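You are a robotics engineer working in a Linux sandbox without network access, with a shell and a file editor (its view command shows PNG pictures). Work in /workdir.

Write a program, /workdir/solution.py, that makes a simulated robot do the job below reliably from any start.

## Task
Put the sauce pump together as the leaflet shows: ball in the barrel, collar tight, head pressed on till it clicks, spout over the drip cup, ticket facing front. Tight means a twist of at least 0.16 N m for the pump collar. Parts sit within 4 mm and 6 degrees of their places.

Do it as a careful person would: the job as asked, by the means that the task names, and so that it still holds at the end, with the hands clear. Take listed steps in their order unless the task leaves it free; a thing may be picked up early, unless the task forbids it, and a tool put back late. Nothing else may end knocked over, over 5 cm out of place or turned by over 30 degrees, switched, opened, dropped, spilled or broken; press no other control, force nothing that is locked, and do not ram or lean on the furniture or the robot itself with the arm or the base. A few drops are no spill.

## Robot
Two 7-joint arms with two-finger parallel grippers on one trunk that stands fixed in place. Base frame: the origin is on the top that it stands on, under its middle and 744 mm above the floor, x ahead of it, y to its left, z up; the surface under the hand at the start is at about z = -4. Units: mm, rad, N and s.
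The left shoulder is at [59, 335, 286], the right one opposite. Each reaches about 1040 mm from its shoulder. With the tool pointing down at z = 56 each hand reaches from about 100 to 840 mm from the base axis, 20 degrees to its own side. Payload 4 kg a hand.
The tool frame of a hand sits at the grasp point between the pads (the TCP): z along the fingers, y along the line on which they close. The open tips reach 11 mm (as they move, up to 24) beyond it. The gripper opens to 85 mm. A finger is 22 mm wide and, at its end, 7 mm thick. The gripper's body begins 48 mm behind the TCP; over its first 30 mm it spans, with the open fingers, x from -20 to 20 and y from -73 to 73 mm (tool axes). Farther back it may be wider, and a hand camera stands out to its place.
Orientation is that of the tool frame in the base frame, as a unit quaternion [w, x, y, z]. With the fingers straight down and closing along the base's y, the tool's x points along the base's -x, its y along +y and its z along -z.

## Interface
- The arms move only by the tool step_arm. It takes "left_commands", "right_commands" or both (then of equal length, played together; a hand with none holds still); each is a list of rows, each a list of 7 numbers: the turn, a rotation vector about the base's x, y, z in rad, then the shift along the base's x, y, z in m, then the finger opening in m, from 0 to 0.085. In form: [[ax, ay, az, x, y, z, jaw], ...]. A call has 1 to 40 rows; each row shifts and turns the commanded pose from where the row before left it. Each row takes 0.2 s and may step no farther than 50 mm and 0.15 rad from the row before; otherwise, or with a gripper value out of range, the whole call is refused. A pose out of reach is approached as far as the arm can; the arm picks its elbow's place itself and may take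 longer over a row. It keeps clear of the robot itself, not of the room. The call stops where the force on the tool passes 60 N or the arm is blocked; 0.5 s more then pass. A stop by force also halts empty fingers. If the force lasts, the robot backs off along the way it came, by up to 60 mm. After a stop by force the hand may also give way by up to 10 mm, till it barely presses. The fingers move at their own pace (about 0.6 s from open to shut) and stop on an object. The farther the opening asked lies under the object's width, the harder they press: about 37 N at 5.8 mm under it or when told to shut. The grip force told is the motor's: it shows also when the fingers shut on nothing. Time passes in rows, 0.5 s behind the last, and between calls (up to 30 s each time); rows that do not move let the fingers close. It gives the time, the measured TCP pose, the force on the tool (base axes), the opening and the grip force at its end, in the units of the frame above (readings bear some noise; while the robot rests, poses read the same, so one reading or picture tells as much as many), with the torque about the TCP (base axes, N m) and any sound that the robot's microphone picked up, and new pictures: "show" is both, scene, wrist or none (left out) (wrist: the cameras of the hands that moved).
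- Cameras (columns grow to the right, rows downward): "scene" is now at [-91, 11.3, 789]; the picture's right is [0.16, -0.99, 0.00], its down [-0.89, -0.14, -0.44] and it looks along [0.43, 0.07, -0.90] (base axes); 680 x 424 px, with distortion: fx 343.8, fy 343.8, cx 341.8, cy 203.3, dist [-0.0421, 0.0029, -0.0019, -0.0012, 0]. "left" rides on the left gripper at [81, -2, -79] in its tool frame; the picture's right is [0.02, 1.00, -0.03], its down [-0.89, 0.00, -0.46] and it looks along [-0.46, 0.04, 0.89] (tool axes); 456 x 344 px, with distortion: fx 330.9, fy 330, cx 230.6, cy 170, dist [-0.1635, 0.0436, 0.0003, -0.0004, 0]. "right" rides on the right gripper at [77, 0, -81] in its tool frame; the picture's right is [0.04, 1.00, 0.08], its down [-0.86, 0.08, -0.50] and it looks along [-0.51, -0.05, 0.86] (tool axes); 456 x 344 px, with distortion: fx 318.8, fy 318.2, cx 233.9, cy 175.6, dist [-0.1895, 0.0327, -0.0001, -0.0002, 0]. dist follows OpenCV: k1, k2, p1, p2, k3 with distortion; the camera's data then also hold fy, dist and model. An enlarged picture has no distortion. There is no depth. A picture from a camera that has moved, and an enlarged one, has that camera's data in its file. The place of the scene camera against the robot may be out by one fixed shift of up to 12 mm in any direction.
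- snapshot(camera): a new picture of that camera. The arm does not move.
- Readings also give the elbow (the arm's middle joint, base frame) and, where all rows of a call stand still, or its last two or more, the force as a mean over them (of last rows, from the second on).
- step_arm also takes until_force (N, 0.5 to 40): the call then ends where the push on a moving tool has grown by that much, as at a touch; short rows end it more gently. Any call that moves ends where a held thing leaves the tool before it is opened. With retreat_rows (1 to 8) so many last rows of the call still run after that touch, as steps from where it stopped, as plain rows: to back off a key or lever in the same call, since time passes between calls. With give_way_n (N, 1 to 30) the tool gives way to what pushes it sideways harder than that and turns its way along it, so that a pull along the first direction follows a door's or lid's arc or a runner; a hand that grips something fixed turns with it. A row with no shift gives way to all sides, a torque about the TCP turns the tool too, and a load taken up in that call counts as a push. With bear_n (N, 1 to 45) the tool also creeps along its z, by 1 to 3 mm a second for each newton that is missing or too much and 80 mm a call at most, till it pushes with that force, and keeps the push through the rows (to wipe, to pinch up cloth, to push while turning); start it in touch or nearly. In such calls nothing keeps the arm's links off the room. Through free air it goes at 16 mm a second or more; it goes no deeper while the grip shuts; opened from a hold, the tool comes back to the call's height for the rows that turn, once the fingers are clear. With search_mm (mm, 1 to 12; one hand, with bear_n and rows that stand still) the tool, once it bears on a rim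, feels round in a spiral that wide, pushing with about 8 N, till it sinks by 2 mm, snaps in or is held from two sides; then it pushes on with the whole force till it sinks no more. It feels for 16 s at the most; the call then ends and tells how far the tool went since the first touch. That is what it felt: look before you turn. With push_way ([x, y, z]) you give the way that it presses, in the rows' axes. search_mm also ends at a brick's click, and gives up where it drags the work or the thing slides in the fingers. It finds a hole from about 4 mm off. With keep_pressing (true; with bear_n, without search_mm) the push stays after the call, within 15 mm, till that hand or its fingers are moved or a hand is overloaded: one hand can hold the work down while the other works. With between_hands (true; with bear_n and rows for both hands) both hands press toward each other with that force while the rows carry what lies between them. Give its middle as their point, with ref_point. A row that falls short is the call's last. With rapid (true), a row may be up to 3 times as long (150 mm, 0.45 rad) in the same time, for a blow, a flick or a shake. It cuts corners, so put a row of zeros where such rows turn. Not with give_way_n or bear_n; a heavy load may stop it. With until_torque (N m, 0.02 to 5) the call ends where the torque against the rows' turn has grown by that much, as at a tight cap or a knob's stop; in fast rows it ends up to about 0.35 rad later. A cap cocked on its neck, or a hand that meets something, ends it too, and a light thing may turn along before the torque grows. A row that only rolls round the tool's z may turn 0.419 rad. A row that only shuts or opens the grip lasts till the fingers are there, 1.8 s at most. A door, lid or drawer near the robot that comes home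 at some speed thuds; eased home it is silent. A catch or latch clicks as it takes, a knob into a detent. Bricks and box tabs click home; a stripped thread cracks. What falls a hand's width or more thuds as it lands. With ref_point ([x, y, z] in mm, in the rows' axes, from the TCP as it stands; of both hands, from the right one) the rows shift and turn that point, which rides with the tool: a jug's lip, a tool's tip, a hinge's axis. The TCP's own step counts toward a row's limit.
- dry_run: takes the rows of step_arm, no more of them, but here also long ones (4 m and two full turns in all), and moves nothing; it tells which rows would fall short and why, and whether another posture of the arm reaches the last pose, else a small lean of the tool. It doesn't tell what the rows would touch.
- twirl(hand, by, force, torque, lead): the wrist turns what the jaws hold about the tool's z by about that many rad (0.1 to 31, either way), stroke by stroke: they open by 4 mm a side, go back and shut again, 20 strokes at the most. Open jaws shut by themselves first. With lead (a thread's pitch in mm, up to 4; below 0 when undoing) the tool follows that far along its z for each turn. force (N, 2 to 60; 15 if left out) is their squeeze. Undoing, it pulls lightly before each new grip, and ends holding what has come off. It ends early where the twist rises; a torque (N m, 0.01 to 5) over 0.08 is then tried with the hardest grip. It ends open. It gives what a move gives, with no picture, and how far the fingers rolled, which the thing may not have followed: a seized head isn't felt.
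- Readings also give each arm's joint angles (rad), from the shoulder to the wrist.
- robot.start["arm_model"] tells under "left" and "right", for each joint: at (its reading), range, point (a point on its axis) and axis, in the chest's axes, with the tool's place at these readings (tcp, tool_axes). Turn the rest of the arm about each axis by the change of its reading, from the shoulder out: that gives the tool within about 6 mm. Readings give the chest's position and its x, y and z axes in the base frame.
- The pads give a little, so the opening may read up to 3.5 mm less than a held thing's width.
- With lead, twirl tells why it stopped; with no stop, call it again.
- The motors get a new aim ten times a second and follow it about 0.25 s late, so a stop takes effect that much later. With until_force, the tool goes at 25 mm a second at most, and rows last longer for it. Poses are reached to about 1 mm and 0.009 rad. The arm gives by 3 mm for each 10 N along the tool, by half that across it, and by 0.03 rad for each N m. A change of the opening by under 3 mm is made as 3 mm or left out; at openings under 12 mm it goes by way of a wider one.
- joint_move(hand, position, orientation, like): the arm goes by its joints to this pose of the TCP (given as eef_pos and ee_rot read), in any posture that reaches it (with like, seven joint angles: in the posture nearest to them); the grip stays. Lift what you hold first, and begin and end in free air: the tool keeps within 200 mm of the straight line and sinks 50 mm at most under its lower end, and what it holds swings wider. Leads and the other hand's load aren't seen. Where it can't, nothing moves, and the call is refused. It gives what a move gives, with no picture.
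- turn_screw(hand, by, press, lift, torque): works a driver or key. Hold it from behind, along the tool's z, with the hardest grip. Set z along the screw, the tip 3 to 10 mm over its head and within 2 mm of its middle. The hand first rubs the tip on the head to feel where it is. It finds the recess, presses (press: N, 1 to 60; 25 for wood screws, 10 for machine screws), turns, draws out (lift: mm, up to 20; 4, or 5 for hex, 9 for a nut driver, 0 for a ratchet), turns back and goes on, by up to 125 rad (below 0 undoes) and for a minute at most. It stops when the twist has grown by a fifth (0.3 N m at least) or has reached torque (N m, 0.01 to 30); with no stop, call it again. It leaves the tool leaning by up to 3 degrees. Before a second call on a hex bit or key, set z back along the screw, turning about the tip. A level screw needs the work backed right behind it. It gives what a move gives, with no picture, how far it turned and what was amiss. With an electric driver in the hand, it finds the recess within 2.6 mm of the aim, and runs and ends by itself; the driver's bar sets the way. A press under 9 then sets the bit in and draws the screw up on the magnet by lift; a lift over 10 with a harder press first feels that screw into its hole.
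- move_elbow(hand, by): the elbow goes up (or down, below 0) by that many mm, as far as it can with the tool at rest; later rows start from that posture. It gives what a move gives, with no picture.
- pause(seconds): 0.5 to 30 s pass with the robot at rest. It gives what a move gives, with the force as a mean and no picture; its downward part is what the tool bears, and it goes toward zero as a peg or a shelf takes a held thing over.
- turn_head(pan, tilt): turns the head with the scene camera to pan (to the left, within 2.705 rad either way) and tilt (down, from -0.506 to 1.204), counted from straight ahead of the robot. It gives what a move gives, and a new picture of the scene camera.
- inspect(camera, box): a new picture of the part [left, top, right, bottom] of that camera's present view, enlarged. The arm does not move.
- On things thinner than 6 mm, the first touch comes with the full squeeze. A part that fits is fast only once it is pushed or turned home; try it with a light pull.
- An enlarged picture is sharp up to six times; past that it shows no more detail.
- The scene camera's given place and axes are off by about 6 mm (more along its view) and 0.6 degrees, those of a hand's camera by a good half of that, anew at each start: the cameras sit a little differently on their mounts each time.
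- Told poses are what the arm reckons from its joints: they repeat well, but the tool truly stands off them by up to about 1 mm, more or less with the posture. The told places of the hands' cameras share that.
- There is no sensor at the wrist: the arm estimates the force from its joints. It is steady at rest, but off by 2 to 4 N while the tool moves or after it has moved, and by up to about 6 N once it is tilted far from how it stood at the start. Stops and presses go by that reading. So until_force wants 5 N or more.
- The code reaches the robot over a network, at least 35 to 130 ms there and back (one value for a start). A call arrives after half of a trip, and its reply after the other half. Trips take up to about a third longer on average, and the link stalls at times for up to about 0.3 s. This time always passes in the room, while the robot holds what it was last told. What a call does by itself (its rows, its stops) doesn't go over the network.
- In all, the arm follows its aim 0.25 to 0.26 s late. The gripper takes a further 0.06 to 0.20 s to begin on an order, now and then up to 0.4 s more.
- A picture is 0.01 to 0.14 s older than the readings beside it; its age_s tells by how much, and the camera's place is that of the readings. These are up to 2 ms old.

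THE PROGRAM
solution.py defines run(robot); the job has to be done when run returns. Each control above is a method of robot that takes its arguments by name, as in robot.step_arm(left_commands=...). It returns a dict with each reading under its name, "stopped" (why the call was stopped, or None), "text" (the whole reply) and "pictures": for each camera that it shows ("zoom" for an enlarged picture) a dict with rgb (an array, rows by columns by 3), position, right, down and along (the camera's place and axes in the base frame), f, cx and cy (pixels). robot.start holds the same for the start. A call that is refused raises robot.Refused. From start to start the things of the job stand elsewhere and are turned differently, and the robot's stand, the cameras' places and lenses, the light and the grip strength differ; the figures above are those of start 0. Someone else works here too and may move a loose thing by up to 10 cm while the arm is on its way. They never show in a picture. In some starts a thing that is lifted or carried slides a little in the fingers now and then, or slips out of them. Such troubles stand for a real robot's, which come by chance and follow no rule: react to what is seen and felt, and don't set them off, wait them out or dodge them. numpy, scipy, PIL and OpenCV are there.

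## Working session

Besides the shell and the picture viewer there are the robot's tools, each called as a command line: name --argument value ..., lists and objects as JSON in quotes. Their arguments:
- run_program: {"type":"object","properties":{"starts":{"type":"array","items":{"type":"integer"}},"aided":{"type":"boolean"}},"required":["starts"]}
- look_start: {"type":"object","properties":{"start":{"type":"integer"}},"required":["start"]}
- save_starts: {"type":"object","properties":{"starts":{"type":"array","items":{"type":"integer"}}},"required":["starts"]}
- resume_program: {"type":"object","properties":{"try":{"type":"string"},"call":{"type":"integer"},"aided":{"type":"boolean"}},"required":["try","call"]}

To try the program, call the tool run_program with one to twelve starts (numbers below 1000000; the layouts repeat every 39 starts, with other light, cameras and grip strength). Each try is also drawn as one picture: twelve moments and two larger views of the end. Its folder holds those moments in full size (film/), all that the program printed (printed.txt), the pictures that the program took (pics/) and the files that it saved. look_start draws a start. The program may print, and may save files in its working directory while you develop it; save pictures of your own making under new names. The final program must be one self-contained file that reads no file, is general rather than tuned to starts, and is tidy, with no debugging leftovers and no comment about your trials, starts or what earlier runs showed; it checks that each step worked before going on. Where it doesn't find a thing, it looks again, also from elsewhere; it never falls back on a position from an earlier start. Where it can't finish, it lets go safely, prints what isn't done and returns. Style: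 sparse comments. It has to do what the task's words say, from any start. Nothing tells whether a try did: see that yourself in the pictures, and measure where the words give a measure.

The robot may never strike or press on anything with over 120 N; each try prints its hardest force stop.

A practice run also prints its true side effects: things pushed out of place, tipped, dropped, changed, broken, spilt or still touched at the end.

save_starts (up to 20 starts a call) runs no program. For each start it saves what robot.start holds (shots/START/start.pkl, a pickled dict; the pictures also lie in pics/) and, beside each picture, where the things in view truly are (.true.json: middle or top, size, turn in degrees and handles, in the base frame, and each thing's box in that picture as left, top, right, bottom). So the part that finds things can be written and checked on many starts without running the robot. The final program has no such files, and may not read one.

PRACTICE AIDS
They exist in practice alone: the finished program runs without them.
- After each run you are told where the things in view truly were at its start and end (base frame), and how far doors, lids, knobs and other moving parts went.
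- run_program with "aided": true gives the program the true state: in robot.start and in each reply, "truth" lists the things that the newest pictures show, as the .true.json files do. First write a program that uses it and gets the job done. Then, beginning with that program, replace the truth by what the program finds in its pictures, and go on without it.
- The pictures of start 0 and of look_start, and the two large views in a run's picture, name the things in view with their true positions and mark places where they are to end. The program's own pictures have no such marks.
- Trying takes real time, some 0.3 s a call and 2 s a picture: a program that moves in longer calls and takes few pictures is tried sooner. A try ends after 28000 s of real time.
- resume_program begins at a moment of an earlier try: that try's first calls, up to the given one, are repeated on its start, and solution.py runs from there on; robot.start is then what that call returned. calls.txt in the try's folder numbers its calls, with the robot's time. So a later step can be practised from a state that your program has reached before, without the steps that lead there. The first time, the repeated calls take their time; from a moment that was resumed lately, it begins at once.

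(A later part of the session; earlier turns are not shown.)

View /workdir/v/a.png

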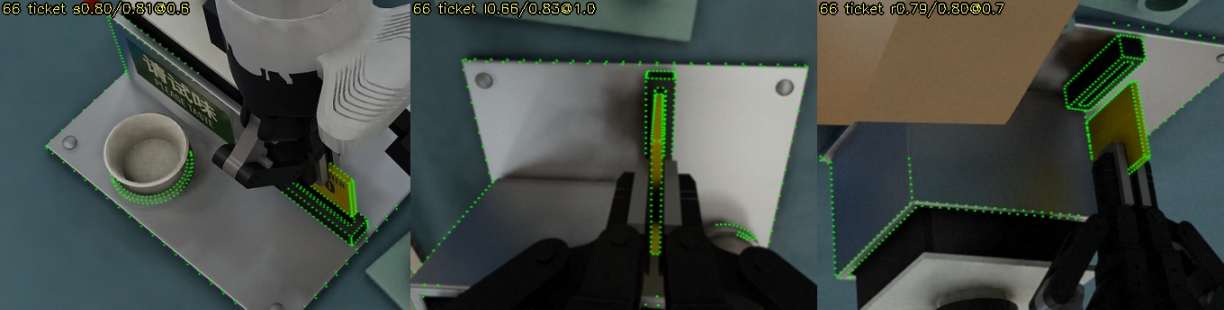

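```bash
cd /workdir && ls && wc -l src/* && cat src/10_geometry* src/20_models*
```

```text
__pycache__
a.txt
ap.sh
b.txt
ba.py
ba0.pkl
ba2.py
build.py
col.pkl
dev.py
ds.py
ed.py
hooks.py
jd.py
mont.py
mv.py
neg.py
o.sh
ov.py
p_find.py
p_survey.py
pc.py
pics
probe2.py
probe_lib.py
pv.py
runs
sh.py
shots
solution.py
src
st.py
start0
t1.py
t10.py
t11.py
t12.py
t13.py
t14.py
t15.py
t16.py
t16b.py
t17.py
t18.py
t19.py
t2.py
t20.py
t21.py
t22.py
t23.py
t24.py
t25.py
t26.py
t27.py
t28.py
t29.py
t3.py
t30.py
t4.py
t5.py
t6.py
t7.py
t8.py
t9.py
truth.py
v
   386 src/10_geometry.py
   135 src/20_models.py
   374 src/30_vision.py
   177 src/40_world.py
   230 src/50_robot.py
   160 src/55_motion.py
   270 src/60_sight.py
   105 src/70_plan.py
   362 src/80_task.py
  2199 total
"""Assembles the sauce pump with two arms.

Parts are found by fitting solid models to enlarged camera pictures, moved along
collision-checked paths, and measured again in the hand and in their seats.
Lengths are in mm, angles in rad, poses are 4 x 4 matrices in the base frame.
"""
import itertools
from collections import namedtuple
from contextlib import suppress
from copy import copy
from functools import cached_property, lru_cache
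from operator import itemgetter

import cv2
import numpy as np
from scipy.optimize import minimize
from scipy.spatial.transform import Rotation

PI = np.pi
EX, EY, EZ = np.eye(3)
HERE = np.eye(4)
DOWN = np.diag([1.0, -1.0, -1.0])
first = itemgetter(0)


# ---------------------------------------------------------------- geometry

def norm(v):
    return np.sqrt(np.sum(np.square(v), axis=-1))


def unit(v):
    return v / np.maximum(norm(v), 1e-12)[..., None]


def wrap(angle, period=2 * PI):
    return (angle + period / 2) % period - period / 2


def heading(v):
    return np.arctan2(v[1], v[0])


def level(angle):
    return np.array([np.cos(angle), np.sin(angle), 0.0])


def turn(rotvec):
    return cv2.Rodrigues(np.asarray(rotvec, float))[0]


def rotvec_of(R):
    return Rotation.from_matrix(R).as_rotvec()


def swing(a, b):
    """The shortest rotation vector that takes direction a to direction b."""
    axis = np.cross(a, b)
    return unit(axis) * np.arctan2(norm(axis), np.dot(a, b))


def pose(p=(0, 0, 0), R=None):
    T = np.eye(4)
    T[:3, 3] = p
    if R is not None:
        T[:3, :3] = R
    return T


def upright(p, yaw=0.0):
    return pose(p, turn(EZ * yaw))


def shifted(T, by):
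    return pose(T[:3, 3] + by, T[:3, :3])


def inverse(T):
    return pose(-T[:3, :3].T @ T[:3, 3], T[:3, :3].T)


def is_near(a, b, distance, angle):
    return norm(a[:3, 3] - b[:3, 3]) < distance and norm(rotvec_of(a[:3, :3].T @ b[:3, :3])) < angle


def apply(T, points):
    return np.asarray(points) @ T[:3, :3].T + T[:3, 3]


def thinned(points, count):
    return points[np.random.default_rng(0).permutation(len(points))[:count]]


def circle(count):
    a = np.arange(count) * 2 * PI / count
    return np.c_[np.cos(a), np.sin(a), np.zeros(count)]


def slab(origin, ways, low, high):
    """Where rays enter and leave the range from low to high."""
    ways = np.where(np.abs(ways) < 1e-9, 1e-9, ways)
    a, b = (low - origin) / ways, (high - origin) / ways
    return np.minimum(a, b), np.maximum(a, b)


def first_hit(outer, inner=None):
    enter, leave = outer
    if inner is not None:
        in_hollow = (inner[0] <= enter + 1e-6) & (inner[1] > enter)
        enter = np.where(in_hollow, inner[1], enter)
    return np.where((enter < leave - 1e-6) & (enter > 0), enter, np.inf)


class Round:
    """A cylinder or cone about z, with an optional bore. Radii may be (foot, top) pairs."""

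    def __init__(self, paint, z, radius, bore=0.0, at=HERE, rims=(0, 1), sides=True, mouth=True):
        self.paint, self.z, self.rims, self.sides, self.mouth = paint, np.array(z, float), rims, sides, mouth
        self.radius, self.bore, self.at = np.ones(2) * radius, np.ones(2) * bore, at

    def edges(self, eye):
        ring = circle(int(np.clip(self.radius.max() // 4 * 8 + 12, 20, 56)))
        points, ways = [], []
        for end in self.rims:
            for radius in (self.radius[end], self.bore[end] * self.mouth):
                if radius > 0:
                    points.append(ring * radius + EZ * self.z[end])
                    ways.append(np.cross(EZ, ring))
        if self.sides:
            slope = np.diff(self.radius)[0] / np.ptp(self.z)
            reach = (self.radius[0] + slope * (eye[2] - self.z[0])) / max(norm(eye[:2]), 1e-6)
            count = int(np.clip(np.ptp(self.z) // 2, 3, 20))
            share = (np.arange(count)[:, None] + 0.5) / count
            for side in (-1, 1) if abs(reach) < 1 else ():
                out = level(heading(eye) + side * np.arccos(reach))
                foot, top = (out * r + EZ * z for r, z in zip(self.radius, self.z))
                points.append(foot + share * (top - foot))
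                ways.append(np.tile(unit(top - foot), (count, 1)))
        return points, ways

    def span(self, origin, ways, radius):
        enter, leave = slab(origin[2], ways[:, 2], *self.z)
        slope = (radius[1] - radius[0]) / np.ptp(self.z)
        here, growth = radius[0] + slope * (origin[2] - self.z[0]), slope * ways[:, 2]
        a = ways[:, 0] ** 2 + ways[:, 1] ** 2 - growth ** 2
        a = np.where(np.abs(a) < 1e-12, 1e-12, a)
        b = ways[:, :2] @ origin[:2] - here * growth
        square = b * b - a * (origin[:2] @ origin[:2] - here * here)
        root = np.sqrt(np.maximum(square, 0))
        near = np.where((a < 0) & (growth < 0), -np.inf, (-b - root) / a)
        far = np.where((a < 0) & (growth > 0), np.inf, (-b + root) / a)
        return np.maximum(enter, near), np.minimum(leave, far)

    def hit(self, origin, ways):
        inner = self.span(origin, ways, self.bore) if self.bore.any() else None
        return first_hit(self.span(origin, ways, self.radius), inner)

    def distance(self, points):
        r, z = norm(points[:, :2]), points[:, 2]
        across = r - np.interp(z, self.z, self.radius)
        if self.bore.any():
            across = np.maximum(across, np.interp(z, self.z, self.bore) - r)
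        along = np.maximum(self.z[0] - z, z - self.z[1])
        outside = np.hypot(np.maximum(across, 0), np.maximum(along, 0))
        return outside + np.minimum(np.maximum(across, along), 0)

    def skin(self, gap):
        ring = circle(max(8, int(2 * PI * self.radius.max() / gap)))
        heights = np.linspace(*self.z, int(np.ptp(self.z) / gap) + 2)
        top = [ring * radius + EZ * self.z[1] for radius in np.arange(self.radius[1] - gap, self.bore[1], -gap)]
        return np.vstack([ring * np.interp(z, self.z, self.radius) + EZ * z for z in heights] + top)


class Coil(Round):
    """A helix of wire. Its core passes the given heights after the given numbers of turns."""

    def __init__(self, paint, radius, wire, turns, heights):
        super().__init__(paint, (0, heights[-1] + wire), radius, radius - 2 * wire)
        run = np.linspace(0, turns[-1], 17 * turns[-1])
        core = np.c_[np.cos(2 * PI * run), np.sin(2 * PI * run)] * (radius - wire)
        self.core, self.wire = np.c_[core, np.interp(run, turns, heights)], wire
        self.veil = Round(paint, self.z + (3 * wire, -3 * wire), self.bore, self.bore - 0.1)

    def edges(self, eye):
        ways = unit(np.gradient(self.core, axis=0))
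        aside = unit(np.cross(ways, self.core - eye)) * self.wire
        return [self.core + aside, self.core - aside], [ways, ways]

    def hit(self, origin, ways):
        return self.veil.hit(origin, ways)


class Block:
    """A box, optionally hollow or bored along z. If centred on z, it may have rounded corners."""

    def __init__(self, paint, x, y, z, wall=None, bore=0.0, corner=0.0, at=HERE, rims=(0, 1)):
        self.bore = Round(paint, z, bore) if bore else None
        self.paint, self.corner, self.at, self.rims = paint, corner, at, rims
        self.low, self.high = np.sort(np.array([x, y, z], float)).T
        self.wall = None if wall is None else np.append(np.ones(2) * wall, 0)

    def edges(self, eye):
        points, ways = [], []
        boxes = [(self.low, self.high)]
        if self.wall is not None:
            boxes.append((self.low + self.wall, self.high - self.wall))
        for index, box in enumerate(boxes if self.rims else ()):
            for axis in range(2 if self.corner or index else 3):
                start, stop = box[0][axis] + self.corner, box[1][axis] - self.corner
                count = int(np.clip((stop - start) // 2, 2, 20))
                run = start + (np.arange(count) + 0.5) / count * (stop - start)
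                choices = [(0, 1), (0, 1), self.rims]
                choices[axis] = (0,)
                for ends in itertools.product(*choices):
                    line = np.tile([box[e][k] for k, e in enumerate(ends)], (count, 1))
                    line[:, axis] = run
                    points.append(line)
                    ways.append(np.tile(np.eye(3)[axis], (count, 1)))
        for signs in itertools.product((-1, 1), repeat=2) if self.corner else ():
            centre = np.r_[signs * (self.high[:2] - self.corner), 0]
            post = Round(self.paint, (self.low[2], self.high[2]), self.corner, rims=())
            for line, way in zip(*post.edges(eye - centre)):
                if np.all(line[0, :2] * signs > 0):
                    points.append(line + centre)
                    ways.append(way)
        return points, ways

    def hit(self, origin, ways):
        def span(inset):
            enter, leave = slab(origin, ways, self.low + inset, self.high - inset)
            if self.corner:
                diagonals, half = np.array([[1, 1], [1, -1], [0, 0]]), self.high[:2].sum() - self.corner - np.max(inset)
                enter, leave = np.dstack([(enter, leave), slab(origin @ diagonals, ways @ diagonals, -half, half)])
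            return enter.max(1), leave.min(1)
        if self.bore:
            return first_hit(span(0), self.bore.span(origin, ways, self.bore.radius))
        return first_hit(span(0), None if self.wall is None else span(self.wall))

    def distance(self, points):
        gaps = np.maximum(self.low - points, points - self.high)
        result = norm(np.maximum(gaps, 0)) + np.minimum(gaps.max(1), 0)
        if self.wall is not None:
            result = np.maximum(result, -(gaps + self.wall)[:, :2].max(1))
        return result

    def skin(self, gap):
        runs = [np.linspace(a, b, int((b - a) / gap) + 2) for a, b in zip(self.low, self.high)]
        grid = np.stack(np.meshgrid(*runs), -1).reshape(-1, 3)
        on_face = (grid == self.low) | (grid == self.high)
        if self.wall is None:
            return grid[on_face.any(1)]
        outer = grid[on_face[:, :2].any(1)]
        return np.vstack([outer, np.clip(outer, self.low + self.wall, self.high - self.wall)])


class Sphere:
    def __init__(self, paint, radius, at=HERE):
        self.paint, self.radius, self.at = paint, radius, at

    def edges(self, eye):
        way, share = unit(eye), self.radius / norm(eye)
        ring = circle(36) @ turn(swing(EZ, way)).T
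        return [self.radius * (way * share + ring * np.sqrt(1 - share ** 2))], [np.cross(way, ring)]

    def hit(self, origin, ways):
        b = ways @ origin
        root = np.sqrt(np.maximum(b * b - origin @ origin + self.radius ** 2, 0))
        return first_hit((-b - root, -b + root))

    def distance(self, points):
        return norm(points) - self.radius

    def skin(self, gap):
        ring = circle(max(8, int(2 * PI * self.radius / gap) // 4 * 4)) * self.radius
        return np.vstack([np.roll(ring, k, axis=1) for k in range(3)])


class Body:
    """A named set of solids with a pose and a size factor."""

    def __init__(self, name, solids, at=HERE, scale=1.0, hull=None):
        self.name, self.solids, self.at, self.scale = name, solids, at, scale
        self.hull = np.vstack([apply(s.at, s.skin(1e3)) for s in solids]) if hull is None else hull

    def moved(self, at, scale=None):
        return Body(self.name, self.solids, at, scale or self.scale, self.hull)

    def resized(self, scale, about):
        return self.moved(shifted(self.at, (self.origin - about) * (scale / self.scale - 1)), scale)

    def joined(self, other, at):
        """This body with another one's solids fixed to it at a pose in its own frame."""
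        solids = [copy(solid) for solid in other.solids]
        for solid in solids:
            solid.at = at @ solid.at
        return Body(self.name, self.solids + solids, self.at, self.scale)

    @property
    def origin(self):
        return self.at[:3, 3]

    @property
    def axis(self):
        return self.at[:3, 2]

    @property
    def yaw(self):
        return heading(self.at[:3, 0])

    @cached_property
    def corners(self):
        return self.point(self.hull)

    @cached_property
    def middle(self):
        return self.point((self.hull.min(0) + self.hull.max(0)) / 2)

    @cached_property
    def reach(self):
        return norm(self.corners - self.middle).max()

    @property
    def height(self):
        return self.hull[:, 2].max() * self.scale

    @property
    def foot(self):
        return self.corners[:, 2].min()

    @property
    def top(self):
        return self.corners[:, 2].max()

    @cached_property
    def cloud(self):
        return self.skin(16 if self.solids[0].paint in ("robot", "brown", "paper") else 5)

    def point(self, local):
        return apply(self.at, np.multiply(local, self.scale))

    def local(self, points):
        return apply(inverse(self.at), points) / self.scale

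    def _by_solid(self, points):
        local = self.local(points)
        return [(s, local if s.at is HERE else apply(inverse(s.at), local)) for s in self.solids]

    def edges(self, eye):
        points, ways = [], []
        for solid, local in self._by_solid(eye):
            p, w = solid.edges(local)
            if p:
                points.append(self.point(apply(solid.at, np.vstack(p))))
                ways.append(np.vstack(w) @ (self.at @ solid.at)[:3, :3].T)
        return np.vstack(points), np.vstack(ways)

    def hits(self, eye, ways):
        """Ray lengths to each solid, one row a solid."""
        return self.scale * np.array([s.hit(local, ways @ (self.at @ s.at)[:3, :3]) for s, local in self._by_solid(eye)])

    def distance(self, points):
        return self.scale * np.min([s.distance(local) for s, local in self._by_solid(points)], 0)

    def clearance(self, points, far=30.0):
        local = self.local(points)
        near = np.all((local > self.hull.min(0) - far) & (local < self.hull.max(0) + far), 1)
        return min(self.distance(points[near]).min(), far) if near.any() else far

    def skin(self, gap):
        return self.point(np.vstack([apply(s.at, s.skin(gap)) for s in self.solids]))


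def ray_lengths(bodies, eye, ways):
    lengths = np.full(len(ways), np.inf)
    for body in bodies:
        toward = body.middle - eye
        near = toward @ toward - (ways @ toward) ** 2 < 1.2 * body.reach ** 2
        if near.any():
            lengths[near] = np.minimum(lengths[near], body.hits(eye, ways[near]).min(0))
    return lengths


def in_sight(points, eye, bodies, slack=1.0):
    return ray_lengths(bodies, eye, unit(points - eye)) > norm(points - eye) - slack


# ---------------------------------------------------------------- models, at nominal size

def both(half):
    return -half, half


def on(x, y, z=0.0):
    return pose((x, y, z))


def rod(start, end, radius):
    way = end - start
    return Round("robot", (-radius, norm(way) + radius), radius, at=pose(start, turn(swing(EZ, way))))


SHAPES = {
    "stand": [Block("steel", (-127, 62.8), (-136.3, 63.5), (0, 5)),
              Block("steel", both(58.25), both(58.25), (5, 80), wall=5.5, rims=(1,)),
              Round("steel", (5, 10), 25.5, 23, on(-95, 0)),
              Block("black", both(7.4), both(32.7), (5, 18.5), wall=(4.6, 5), at=on(-48.6, -100))],
    "pot": [Block("black", both(49.9), both(49.9), (0, 100.6), wall=3, corner=6),
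            Block("black", both(47), both(47), (0, 3), rims=())],
    "lid": [Block("white", both(46), both(46), (0, 5.7), wall=3, rims=()),
            Block("white", both(54), both(54), (5.7, 8.8), bore=15.6),
            Round("white", (8.8, 27.8), 19.1, 15.6, rims=(1,))],
    "barrel": [Round("white", (0, 48), 5.8, rims=(0,)),
               Round("white", (48, 55.8), (5.8, 15), rims=()),
               Round("white", (55.8, 113.6), 15, 11.9, rims=(0,), mouth=False),
               Round("white", (113.6, 116.5), 18.8, 11.9, mouth=False),
               Round("white", (116.5, 128.9), 15, 11.9, rims=(1,))],
    "ball": [Sphere("chrome", 6.65, on(0, 0, 6.65))],
    "spring": [Coil("wire", 10.4, 0.6, (0, 1, 7, 8), (0.8, 2.95, 31.8, 33.9))],
    "plunger": [Round("blue", (0, 12.6), 11.3),
                Round("mirror", (12.6, 56.6), 5.75),
                Round("mirror", (56.6, 65.4), 4.25, rims=(1,)),
                Round("chrome", (65.4, 66.7), (4.25, 3.15), rims=(1,), sides=False)],
    "collar": [Round("black", (0, 26), 25.2, 20, rims=(0,)),
               Round("black", (25, 26), 20, rims=(), sides=False),
               Round("black", (26, 30.3), 25.2, 6.7, rims=(1,))],
    "head": [Round("red", (0, 9.75), 10.9, rims=(0,)),
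             Round("red", (9.75, 23.6), 16.25),
             Round("red", (23.6, 26), (15, 10), rims=(), sides=False),
             Round("red", (16, 95), 4.2, at=pose((0, 0, 17.1), turn(EY * -1.591)), rims=()),
             Sphere("red", 4.2, on(-94.3, 0, 15.2)),
             Round("red", (1, 15), 4.2, at=on(-94.3, 0), rims=())],
    "cup": [Round("white", (0, 3), (21.05, 21.45), rims=(0,)),
            Round("white", (3, 9.5), (21.45, 22.3), (18.7, 19.5), rims=()),
            Round("white", (9.5, 24.6), (22.3, 26.05), (19.5, 23.3), rims=(1,))],
    "ticket": [Block("yellow", both(1.8), both(26.1), (0, 44.2))],
    "rest": [Block("green", (2.7, 19.1), both(33.6), (0, 14.7)),
             Block("green", (-19.1, -2.7), both(33.6), (0, 14.7)),
             Block("green", both(2.7), both(33.6), (0, 5), rims=())],
    "board": [Block("green", both(67), both(67), (0, 5)),
              Round("green", (5, 43.8), 10.3, 6.3, on(38.7, 33.8), rims=(1,)),
              Round("green", (5, 13), 16.1, 12.2, on(38.7, -33.8), rims=(1,)),
              Round("green", (5, 13), 15.7, 11.8, on(-38.7, 33.8), rims=(1,)),
              Round("green", (5, 7.3), 9.2, 5.5, on(-38.7, -33.8), rims=(1,), sides=False)],
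}

# How a thing is found: a paint that shows in a spot of some radius round an anchor point, the search span and
# step, its turn symmetry (0 is round) and the turns from upright into the other ways that it can lie.
Looks = namedtuple("Looks", "paint anchor radius span step symmetry lying")
LOOKS = {
    "stand": Looks("steel", (-25, -25, 30), 70, 50, 3.5, 1, []),
    "board": Looks("green", (0, 0, 5), 50, 25, 2.5, 1, []),
    "rest": Looks("green", (0, 0, 10), 20, 16, 1.7, 2, []),
    "pot": Looks("black", (0, 0, 50), 45, 25, 2.5, 4, [EY * PI / 2]),
    "lid": Looks("white", (0, 0, 10), 40, 30, 2.5, 4, [EY * PI]),
    "barrel": Looks("white", (0, 0, 90), 12, 24, 1.7, 0, [EY * 1.51]),
    "ball": Looks("chrome", (0, 0, 6.65), 4, 12, 0.9, 0, []),
    "spring": Looks("wire", (0, 0, 17), 9, 14, 1.3, 0, [EY * PI / 2]),
    "plunger": Looks("blue", (0, 0, 7), 8, 14, 1.3, 0, [EY * 1.69]),
    "collar": Looks("black", (0, 0, 15), 20, 20, 1.7, 0, [EY * PI, EY * PI / 2]),
    "head": Looks("red", (0, 0, 17), 13, 10, 2.0, 1, [EX * PI, EX * PI / 2, EX * -PI / 2]),
    "cup": Looks("white", (0, 0, 12), 20, 24, 1.7, 0, [EY * PI, EY * 1.37]),
    "ticket": Looks("yellow", (0, 0, 25), 8, 18, 1.3, 2, [EY * PI / 2]),
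}

MAST = Body("mast", [Round("robot", (0, 60), 62),
                     Round("robot", (60, 130), 30),
                     Block("robot", (-115, 60), both(26), (128, 152)),
                     rod(np.array([-22, 0, 160]), np.array([-150, 0, 620]), 22)])
ARM_BASE = [Block("robot", both(49), both(49), (-10, 6)), Round("robot", (6, 340), 49)]
ARM_SWEEP = [Round("robot", (200, 520), (65, 120))]
LEAFLET_FOOT = [Block("paper", (-52, 100), both(205), (0, 25))]
UPPER_ARM, FOREARM, WRIST_TO_TCP = 421.0, 314.0, 309.5
REACH, BEND = (256, 720), 1.97


def leaflet_shape(stretch):
    return [Block("paper", (0, 2), both(210), (0, 323 * stretch), at=pose((-70, 0, 2), turn(EY * 0.61)))]


def carton_shape(stretch):
    return [Block("brown", both(75), both(120), (0, 200 * stretch))]


def fingertip(jaw):
    """How far the fingertips reach beyond the TCP at an opening."""
    return np.sqrt(57.3 ** 2 - (jaw / 2 - 5.6) ** 2) - 33.25


def pad_model(name, jaw, at):
    """The light strips on the finger pads' near sides, and the pads' far edges."""
    length, solids = fingertip(jaw) - np.array([37.44, 5]), []
    for side in (1, -1):
        solids += [Block("robot", (10.99, 11), side * (jaw / 2 + np.array([1.57, 6.61])), length, rims=(0,)),
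                   Block("robot", (-11, -10.99), side * (jaw / 2 + np.array([0, 0.01])), length, rims=(0,))]
    return Body(name, solids, at)


@lru_cache
def hand_model(name, jaw):
    """The room taken by the gripper with its camera and wrist, in the tool frame."""
    tip, half, span = fingertip(jaw), jaw / 2, 62 + 12 * jaw / 85
    finger = [(11, 0, 6.6, tip - 37.5, tip),
              (7, 2, 13.5, tip - 40, tip - 6),
              (12, 2, 21, tip - 46, tip - 38.5),
              (12, 2, 28, -48, tip - 42.5),
              (12, 2, 32, -48, tip - 47.5),
              (19.5, 1, 14, -48, tip - 41),
              (14, 2, (31 + span - half) / 2, -48, tip - 51),
              (14, 2, span - half, -48, -42)]
    solids = [Block("robot", both(x), (side * (half + inner), side * (half + outer)), z)
              for x, inner, outer, *z in finger for side in (1, -1)]
    solids += [Block("robot", both(20), both(span), (-95, -48)),
               Block("robot", both(33), both(43), (-98, -62)),
               Round("robot", (-135, -98), 39),
               Round("robot", (-360, -135), 47),
               Block("robot", (-56, -30), both(25), (-124, -82)),
               Block("robot", (30, 100), both(24), (-125, -76)),
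               Block("robot", (37, 80), both(46), (-177, -135))]
    return Body(name, solids)
```

```bash
cd /workdir && cat src/30_vision* 
```

```text
# ---------------------------------------------------------------- pictures and model fitting

class Lens:
    """One of the robot's cameras, with the correction found for its told pose and its colour casts so far."""

    def __init__(self, name, data):
        self.name, self.data, self.fix, self.casts = name, data, HERE, []
        self.size = np.array(data["rgb"].shape[1::-1])

    def pixels(self, at, points):
        """Pixels of points in the plain, distorted picture taken from the pose at."""
        local = apply(inverse(at), points)
        flat = local[:, :2] / np.maximum(local[:, 2:], 1.0)
        flat *= np.minimum(1, 1.4 / np.maximum(norm(flat), 1e-6))[:, None]
        data, square = self.data, np.sum(flat ** 2, 1, keepdims=True)
        k1, k2 = data.get("dist", (0, 0))[:2]
        bent = flat * (1 + k1 * square + k2 * square ** 2)
        return bent * (data["f"], data.get("fy", data["f"])) + (data["cx"], data["cy"])

    def covers(self, at, points, border=4):
        pixels = self.pixels(at, points)
        return np.all((pixels > border) & (pixels < self.size - border), 1)


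def told_pose(data):
    axes = np.column_stack([data["right"], data["down"], data["along"]])
    return pose(data["position"], Rotation.from_matrix(axes).as_matrix())


def stitched(overview, tiles):
    """Lays sharp tiles over an overview from the same viewpoint, in the overview's colours."""
    gain = np.median([tile["f"] for tile in tiles]) / overview["f"]
    image = cv2.resize(overview["rgb"], None, fx=gain, fy=gain, interpolation=cv2.INTER_CUBIC)
    whole = dict(overview, rgb=image, **{key: overview[key] * gain for key in ("f", "cx", "cy")})
    for tile in tiles:
        scale = whole["f"] / tile["f"]
        corner = np.array([whole[key] - scale * tile[key] for key in ("cx", "cy")])
        low = np.maximum(corner + 2, 0).astype(int)
        high = np.minimum(corner + scale * np.array(tile["rgb"].shape[1::-1]) - 1, image.shape[1::-1]).astype(int)
        warp = np.c_[scale * np.eye(2), corner - low + (scale - 1) / 2]
        sharp = cv2.warpAffine(tile["rgb"], warp, (high - low).tolist(), flags=cv2.INTER_CUBIC)
        patch = image[low[1]:high[1], low[0]:high[0]]
        wanted, present = (cv2.blur(part.astype(np.float32), (121, 121)) + 1 for part in (patch, sharp))
        patch[:] = np.clip(sharp * wanted / present + 0.5, 0, 255)
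    return whole


def sample(image, pixels):
    flat = pixels.reshape(len(pixels), -1, 2).astype(np.float32)
    values = cv2.remap(image, flat, None, cv2.INTER_LINEAR, borderMode=cv2.BORDER_REPLICATE)
    return values.reshape(pixels.shape[:-1] + image.shape[2:]).astype(np.float32)


def slopes(planes, smoothing, blur):
    """The local means of the products xx, xy and yy of the slopes in some image planes."""
    sums = np.zeros((3, *planes[0].shape), np.float32)
    for plane in planes:
        plane = cv2.GaussianBlur(plane.astype(np.float32), (0, 0), smoothing)
        gx, gy = (cv2.Sobel(plane, cv2.CV_32F, dx, 1 - dx, scale=1 / 8) for dx in (1, 0))
        for total, a, b in zip(sums, (gx, gx, gy), (gx, gy, gy)):
            cv2.accumulateProduct(a, b, total)
    for total in sums:
        cv2.GaussianBlur(total / len(planes), (0, 0), blur, total)
    return sums


def edge_field(image, blur, floor=2.0):
    """Edge direction as a doubled-angle vector whose length tends to 1 on clear edges, packed in bytes."""
    xx, xy, yy = slopes(cv2.split(image), 0.8, blur)
    total = (xx + yy + floor ** 2 / max(blur, 1)) / 127
    return cv2.merge([(part / total + 128.5).astype(np.uint8) for part in (xx - yy, 2 * xy)])


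def doubled(normals):
    return np.c_[normals[:, 0] ** 2 - normals[:, 1] ** 2, 2 * normals[:, 0] * normals[:, 1]]


def ramp(values, zero, one):
    return np.clip((values - zero) / (one - zero), 0, 1)


def speckle(light, density):
    """How much the brightness changes each mm, in the direction where it changes least."""
    xx, xy, yy = slopes([light], max(0.7 * density - 0.6, 0.1), 1.5 * density)
    return np.sqrt(np.abs((xx + yy) / 2 - np.hypot((xx - yy) / 2, xy))) * float(density)


def paint_rules(image, density, casts):
    """For each paint, a function that maps how well each pixel matches it.

    Colours are taken relative to the blue table and to the grey things in the same picture.
    """
    red, green, blue = (np.log(cv2.GaussianBlur(plane + np.float32(8), (0, 0), 0.8)) for plane in cv2.split(image))
    warm, tint, light = red - blue, green - (red + blue) / 2, (red + green + blue) / 3

    def typical(values, where, otherwise):
        values = values[::4, ::4][where[::4, ::4]]
        return float(np.median(values)) if len(values) > 50 else otherwise

    table = warm < -0.2
    light -= typical(light, table, light.mean())
    grey = (np.abs(warm - 0.07) < 0.15) & (np.abs(tint) < 0.09) & (light > 0)
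    casts.append((typical(warm, grey, 0.05), typical(tint, grey, 0.0)))
    usual, leeway = np.median(casts, 0), np.array([0.04, 0.01])
    cast = np.clip(casts[-1], usual - leeway, usual + leeway)
    warm -= cast[0]
    tint -= cast[1]
    blueness = typical(warm, table, -0.45)
    cool = warm / blueness

    def slope():
        return tint / np.maximum(warm, 0.1)

    return {
        "table": lambda: ramp(cool, 0.5, 0.7) * ramp(cool, 2.0, 1.6) * ramp(light, -1.1, -0.7),
        "white": lambda: ramp(np.abs(cool + 0.15), 0.65, 0.4) * ramp(tint + 0.1 * cool, 0.08, 0.04) * ramp(light, -0.7, -0.25),
        "paper": lambda: ramp(np.abs(cool), 0.4, 0.2),
        "steel": lambda: ramp(np.abs(cool - 0.1), 0.55, 0.3) * ramp(tint, 0.08, 0.04) * ramp(light, -1.2, -0.7),
        "black": lambda: ramp(light, -0.15, -0.6) * ramp(warm, 0.4, 0.2),
        "blue": lambda: ramp(warm - max(blueness, -0.7), -0.1, -0.3),
        "green": lambda: ramp(np.abs(cool - 0.45), 0.42, 0.25) * ramp(tint, 0.03, 0.07),
        "brown": lambda: ramp(warm, 0.2, 0.4) * ramp(np.abs(slope() - 0.12), 0.22, 0.15),
        "yellow": lambda: ramp(warm, 0.15, 0.35) * ramp(slope(), 0.22, 0.3),
        "red": lambda: ramp(warm, 0.25, 0.5) * ramp(slope() - 0.08 * warm, -0.05, -0.12),
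        "mirror": lambda: np.full_like(light, 0.7),
        "chrome": lambda: ramp(cool, 1.1, 0.7) * ramp(speckle(light, density), 0.02, 0.07),
        "wire": lambda: ramp(np.abs(cool), 1.0, 0.6) * ramp(speckle(light, density), 0.015, 0.045) * ramp(light, -1, -0.6),
    }


class Picture:
    """An enlarged, distortion-free picture and the bodies known to be in the way."""

    def __init__(self, data, lens, robot=(), subjects=None, focus=None):
        self.image = data["rgb"]
        self.size = np.array(self.image.shape[1::-1])
        self.f, self.centre = data["f"], np.array([data["cx"], data["cy"]]) - 0.5
        self.told, self.lens = told_pose(data), lens
        self.offset, self.slack = np.zeros(3), 1.0
        self.robot, self.screens = list(robot), list(robot)
        self.subjects, self._fields, self._paints = subjects, {}, {}
        self.focus = self.on_level(self.size / 2, 0) if focus is None else focus

    @property
    def at(self):
        return shifted(self.told @ self.lens.fix, self.offset)

    @property
    def eye(self):
        return self.at[:3, 3]

    def project(self, points):
        local = apply(inverse(self.at), points)
        return local[..., :2] / np.maximum(local[..., 2:], 1.0) * self.f + self.centre

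    def rays(self, pixels):
        flat = (np.asarray(pixels) - self.centre) / self.f
        return unit(np.concatenate([flat, np.ones_like(flat[..., :1])], -1)) @ self.at[:3, :3].T

    def on_level(self, pixels, z):
        ways = self.rays(pixels)
        return self.eye + ways * (z - self.eye[2]) / np.minimum(ways[..., 2:], -0.05)

    def inside(self, pixels, border=3):
        return np.all((pixels > border) & (pixels < self.size - 1 - border), -1)

    def density(self, point):
        """Pixels per mm at a point."""
        return self.f / max(apply(inverse(self.at), point)[2], 1.0)

    def alignment(self, pixels, normals, blur):
        """How well the picture's edges follow an outline. Each column of pixels is one place for it."""
        blur = 2 ** (round(2 * np.log2(max(blur, 0.7))) / 2)
        if blur not in self._fields:
            self._fields[blur] = edge_field(self.image, blur)
        return np.einsum("psk,pk->s", sample(self._fields[blur], pixels) - 128, doubled(normals)) / (127 * len(pixels))

    @cached_property
    def rules(self):
        return paint_rules(self.image, self.density(self.focus), self.lens.casts)

    def paint(self, name):
        if name not in self._paints:
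            self._paints = dict(list(self._paints.items())[-2:])
            self._paints[name] = self.rules[name]()
        return self._paints[name]

    def shows(self, body):
        return self.subjects is None or body.name in self.subjects

    def others(self, body):
        return [b for b in self.screens if b.name != body.name]

    def outline(self, body, berth=0.0):
        """Visible edge points of a body, berth mm clear of what stands before it, with pixels and normals."""
        points, ways = body.edges(self.eye)
        pixels = self.project(points)
        along = self.project(points + 0.1 * ways) - pixels
        keep = self.inside(pixels) & (norm(along) > 0.02 * self.density(points.mean(0)))
        keep[keep] = in_sight(points[keep], self.eye, [body] + self.others(body))
        aside = berth * unit(np.cross(ways, points - self.eye))
        for beside in (points + aside, points - aside) if berth else ():
            keep[keep] = in_sight(beside[keep], self.eye, self.others(body), 8)
        return points[keep], pixels[keep], unit(along[keep])[:, ::-1] * (1, -1)

    def patches(self, body):
        """Pixels at which a body should show, and its paints there."""
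        corners = self.project(body.corners)
        low, high = np.maximum(corners.min(0), 0), np.minimum(corners.max(0), self.size - 1)
        pixels = low + np.stack(np.meshgrid(*[np.linspace(0.02, 0.98, 22)] * 2), -1).reshape(-1, 2) * (high - low)
        ways = self.rays(pixels)
        hits = body.hits(self.eye, ways)
        keep = self.inside(pixels, 0) & (hits.min(0) < ray_lengths(self.others(body), self.eye, ways))
        return pixels[keep], np.array([s.paint for s in body.solids])[hits.argmin(0)[keep]]

    def best_shift(self, body, span, blur, coloured=0.0):
        """The picture shift within span mm that matches the body best, and its score with colours given a weight."""
        points, pixels, normals = self.outline(body)
        if len(points) < 12:
            return np.zeros(2), 0.0
        density, skip = self.density(points.mean(0)), len(points) // 150 + 1
        step = max(blur * density, 1.0)
        run = steps(span * density, step)
        shifts = np.stack(np.meshgrid(run, run), -1).reshape(-1, 2)
        scores = self.alignment(pixels[::skip, None] + shifts, normals[::skip], 0.7 * step)
        if coloured:
            pixels, paints = self.patches(body)
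            matches = [sample(self.paint(paint), pixels[paints == paint][::2, None] + shifts)
                       for paint in self.rules if paint in paints]
            scores *= 1 + coloured * (np.vstack(matches).mean(0) - 1) if matches else 0
        return shifts[scores.argmax()], scores.max()

    def blank(self, image, body, grow=0):
        """Zeroes the pixels of an image that a body covers."""
        for solid in body.solids:
            points = body.point(apply(solid.at, solid.skin(40)))
            points = points[apply(inverse(self.at), points)[:, 2] > 40]
            if len(points):
                hull = cv2.convexHull(self.project(points).astype(np.int32))
                cv2.fillConvexPoly(image, hull, 0)
                cv2.polylines(image, [hull], True, 0, 1 + 2 * grow)

    def share_seen(self, body):
        points = body.edges(self.eye)[0]
        return len(self.outline(body)[0]) / max(in_sight(points, self.eye, [body]).sum(), 1)

    def score(self, body, blur=0.6, coloured=0.0):
        return self.best_shift(body, 0, blur, coloured)[1]

    def edge_offsets(self, pixels, normals, width):
        """Distance along each normal to the likeliest edge within about width pixels."""
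        half = int(np.ceil(2 * width)) + 4
        run = np.arange(-half, half + 1)
        along = normals[:, ::-1] * (1, -1)
        spots = (pixels[:, None, None] + run[:, None, None] * normals[:, None, None]
                 + np.array([-2.0, -1, 0, 1, 2])[:, None] * along[:, None, None])
        profile = sample(self.image, spots).mean(2)
        slope = 2 * (profile[:, 3:-1] - profile[:, 1:-3]) + profile[:, 4:] - profile[:, :-4]
        slope = norm(slope) / (8 * np.sqrt(3))
        before, peak, after, run = slope[:, :-2], slope[:, 1:-1], slope[:, 2:], run[3:-3]
        strength = peak ** 2 / (peak ** 2 + 2.5 ** 2)
        merit = strength * peak ** 0.3 * np.exp(-0.5 * (run / width) ** 2)
        merit *= (peak >= before) & (peak > after)
        best = np.arange(len(pixels)), merit.argmax(1)
        curve = np.maximum(2 * peak[best] - before[best] - after[best], 1e-6)
        offsets = run[best[1]] + np.clip(0.5 * (after[best] - before[best]) / curve, -0.5, 0.5)
        return offsets, strength[best] * (merit[best] > 0)

    def leverage(self, points, pixels, normals):
        """Pixels moved along the normals for each mm that the points move."""
        depth = apply(inverse(self.at), points)[:, 2:]
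        sideways = np.sum((pixels - self.centre) * normals, 1, keepdims=True)
        return np.c_[self.f * normals, -sideways] / depth @ self.at[:3, :3].T


def steps(half, step):
    return np.arange(-int(half / step), int(half / step) + 1) * step


def weights_of(pictures, body):
    weights = np.array([picture.share_seen(body) ** 2 * min(picture.density(body.middle), 4) for picture in pictures])
    return weights / max(weights.sum(), 1e-6)


def best_place(pictures, body, frame, spans, twist, step=1.25):
    """Tries shifts along a frame's axes and turns about one of them, for the best outline in all pictures."""
    lever = norm(np.cross(apply(inverse(frame), body.corners), unit(twist))).max()
    turns = steps(norm(twist), 1.5 * step / max(lever, 1))
    shifts = np.array(list(itertools.product(*(steps(span, step) for span in spans)))) @ frame[:3, :3].T
    bodies = [body.moved(frame @ pose(R=turn(unit(twist) * angle)) @ inverse(frame) @ body.at) for angle in turns]
    scores = -0.2 * np.abs(turns)[:, None] - 0.005 * norm(shifts)
    for picture, weight in zip(pictures, weights_of(pictures, body)):
        blur = 0.6 * step * picture.density(body.middle)
        for row, turned in zip(scores, bodies) if weight > 0.02 else ():
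            points, _, normals = (values[::len(values) // 90 + 1] for values in picture.outline(turned))
            if len(points) >= 12:
                row += weight * picture.alignment(picture.project(points[:, None] + shifts), normals, blur)
    row, column = np.unravel_index(scores.argmax(), scores.shape)
    return body.moved(shifted(bodies[row].at, shifts[column]))


class Estimate:
    """A body being fitted. Shift and twist tell how far it may be off along and about the frame's axes."""

    def __init__(self, body, shift, twist, size=0.004, frame=None):
        self.prior = self.body = body
        self.frame = pose(body.origin) if frame is None else frame
        self.spread = np.r_[np.ones(3) * shift, np.ones(3) * twist, size] + 1e-5

    def set(self, values):
        change = self.frame @ pose(values[:3], turn(values[3:6])) @ inverse(self.frame)
        grown = self.prior.resized(self.prior.scale * (1 + values[6]), self.frame[:3, 3])
        self.body = grown.moved(change @ grown.at)

    def columns(self, points, leverage):
        axes, pivot = self.frame[:3, :3], apply(self.body.at @ inverse(self.prior.at), self.frame[:3, 3])
        growth = np.sum(leverage * (points - pivot), 1)
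        return np.c_[leverage @ axes, np.cross(points - pivot, leverage) @ axes, growth]


def fit(pictures, estimates, span=4.0, width=1.5, finest=0.3, lenses=()):
    """Moves the estimates, and corrects the given lenses, till outlines lie on the pictures' edges.

    Outlines are first shifted as a whole by up to span mm; single edges are sought within width mm.
    """
    spreads = ([e.spread for e in estimates] + [np.repeat([6, 0.01], 3)] * len(lenses)
               + [np.full(3, p.slack) for p in pictures])
    ends = np.cumsum([len(spread) for spread in spreads])
    slots = {id(thing): slice(end - len(spread), end)
             for thing, spread, end in zip([*estimates, *lenses, *pictures], spreads, ends)}
    stiffness, values = np.concatenate(spreads) ** -2.0, np.zeros(ends[-1])
    for lens in lenses:
        values[slots[id(lens)]] = np.r_[lens.fix[:3, 3], rotvec_of(lens.fix[:3, :3])]
    for picture in pictures:
        values[slots[id(picture)]] = picture.offset
    for span, width in zip((span, span / 3, 0, 0, 0, 0), np.geomspace(width, finest, 6)):
        rows, offsets, weights = [np.zeros((0, len(values)))], [[]], [[]]
        fitted = [e.body for e in estimates]
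        for picture in pictures:
            picture.screens = [b for b in picture.screens if b.name not in [f.name for f in fitted]] + fitted
        for picture, estimate in itertools.product(pictures, estimates):
            points, pixels, normals = picture.outline(estimate.body, 1.5 * width) if picture.shows(estimate.body) else [()] * 3
            if len(points) < 12:
                continue
            density = picture.density(points.mean(0))
            loose = span and estimate.spread[:3].max() > 1 or span and lenses
            shift, score = picture.best_shift(estimate.body, span, width / 2) if loose else (np.zeros(2), 1)
            offset, strength = picture.edge_offsets(pixels + shift, normals, max(width * density, 1.0))
            leverage, row = picture.leverage(points, pixels, normals), np.zeros((len(points), len(values)))
            row[:, slots[id(estimate)]] = estimate.columns(points, leverage)
            row[:, slots[id(picture)]] = -leverage
            if picture.lens in lenses:
                moment, axes = np.cross(points - picture.eye, leverage), picture.at[:3, :3]
                row[:, slots[id(picture.lens)]] = -np.c_[leverage @ axes, moment @ axes]
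            noise = np.hypot(0.4, 0.15 * density)
            rows.append(row / noise)
            offsets.append((offset + normals @ shift) / noise)
            weights.append(strength * min(1, 60 / len(points)) * np.clip(3 * score - 0.5, 0, 1))
        rows, offsets, weights = np.vstack(rows), np.concatenate(offsets), np.concatenate(weights)
        step = np.zeros(len(values))
        for softness in np.array((20, 8, 3, 1.5, 1) if span else (1.5, 1, 1)) * 3.5 * width:
            trust = weights / (1 + ((offsets - rows @ step) / softness) ** 2)
            step = np.linalg.solve(rows.T @ (rows * trust[:, None]) + np.diag(stiffness),
                                   rows.T @ (trust * offsets) - stiffness * values)
        values += step
        for estimate in estimates:
            estimate.set(values[slots[id(estimate)]])
        for lens in lenses:
            lens.fix = pose(values[slots[id(lens)]][:3], turn(values[slots[id(lens)]][3:]))
        for picture in pictures:
            picture.offset = values[slots[id(picture)]].copy()
    return [e.body for e in estimates]
```

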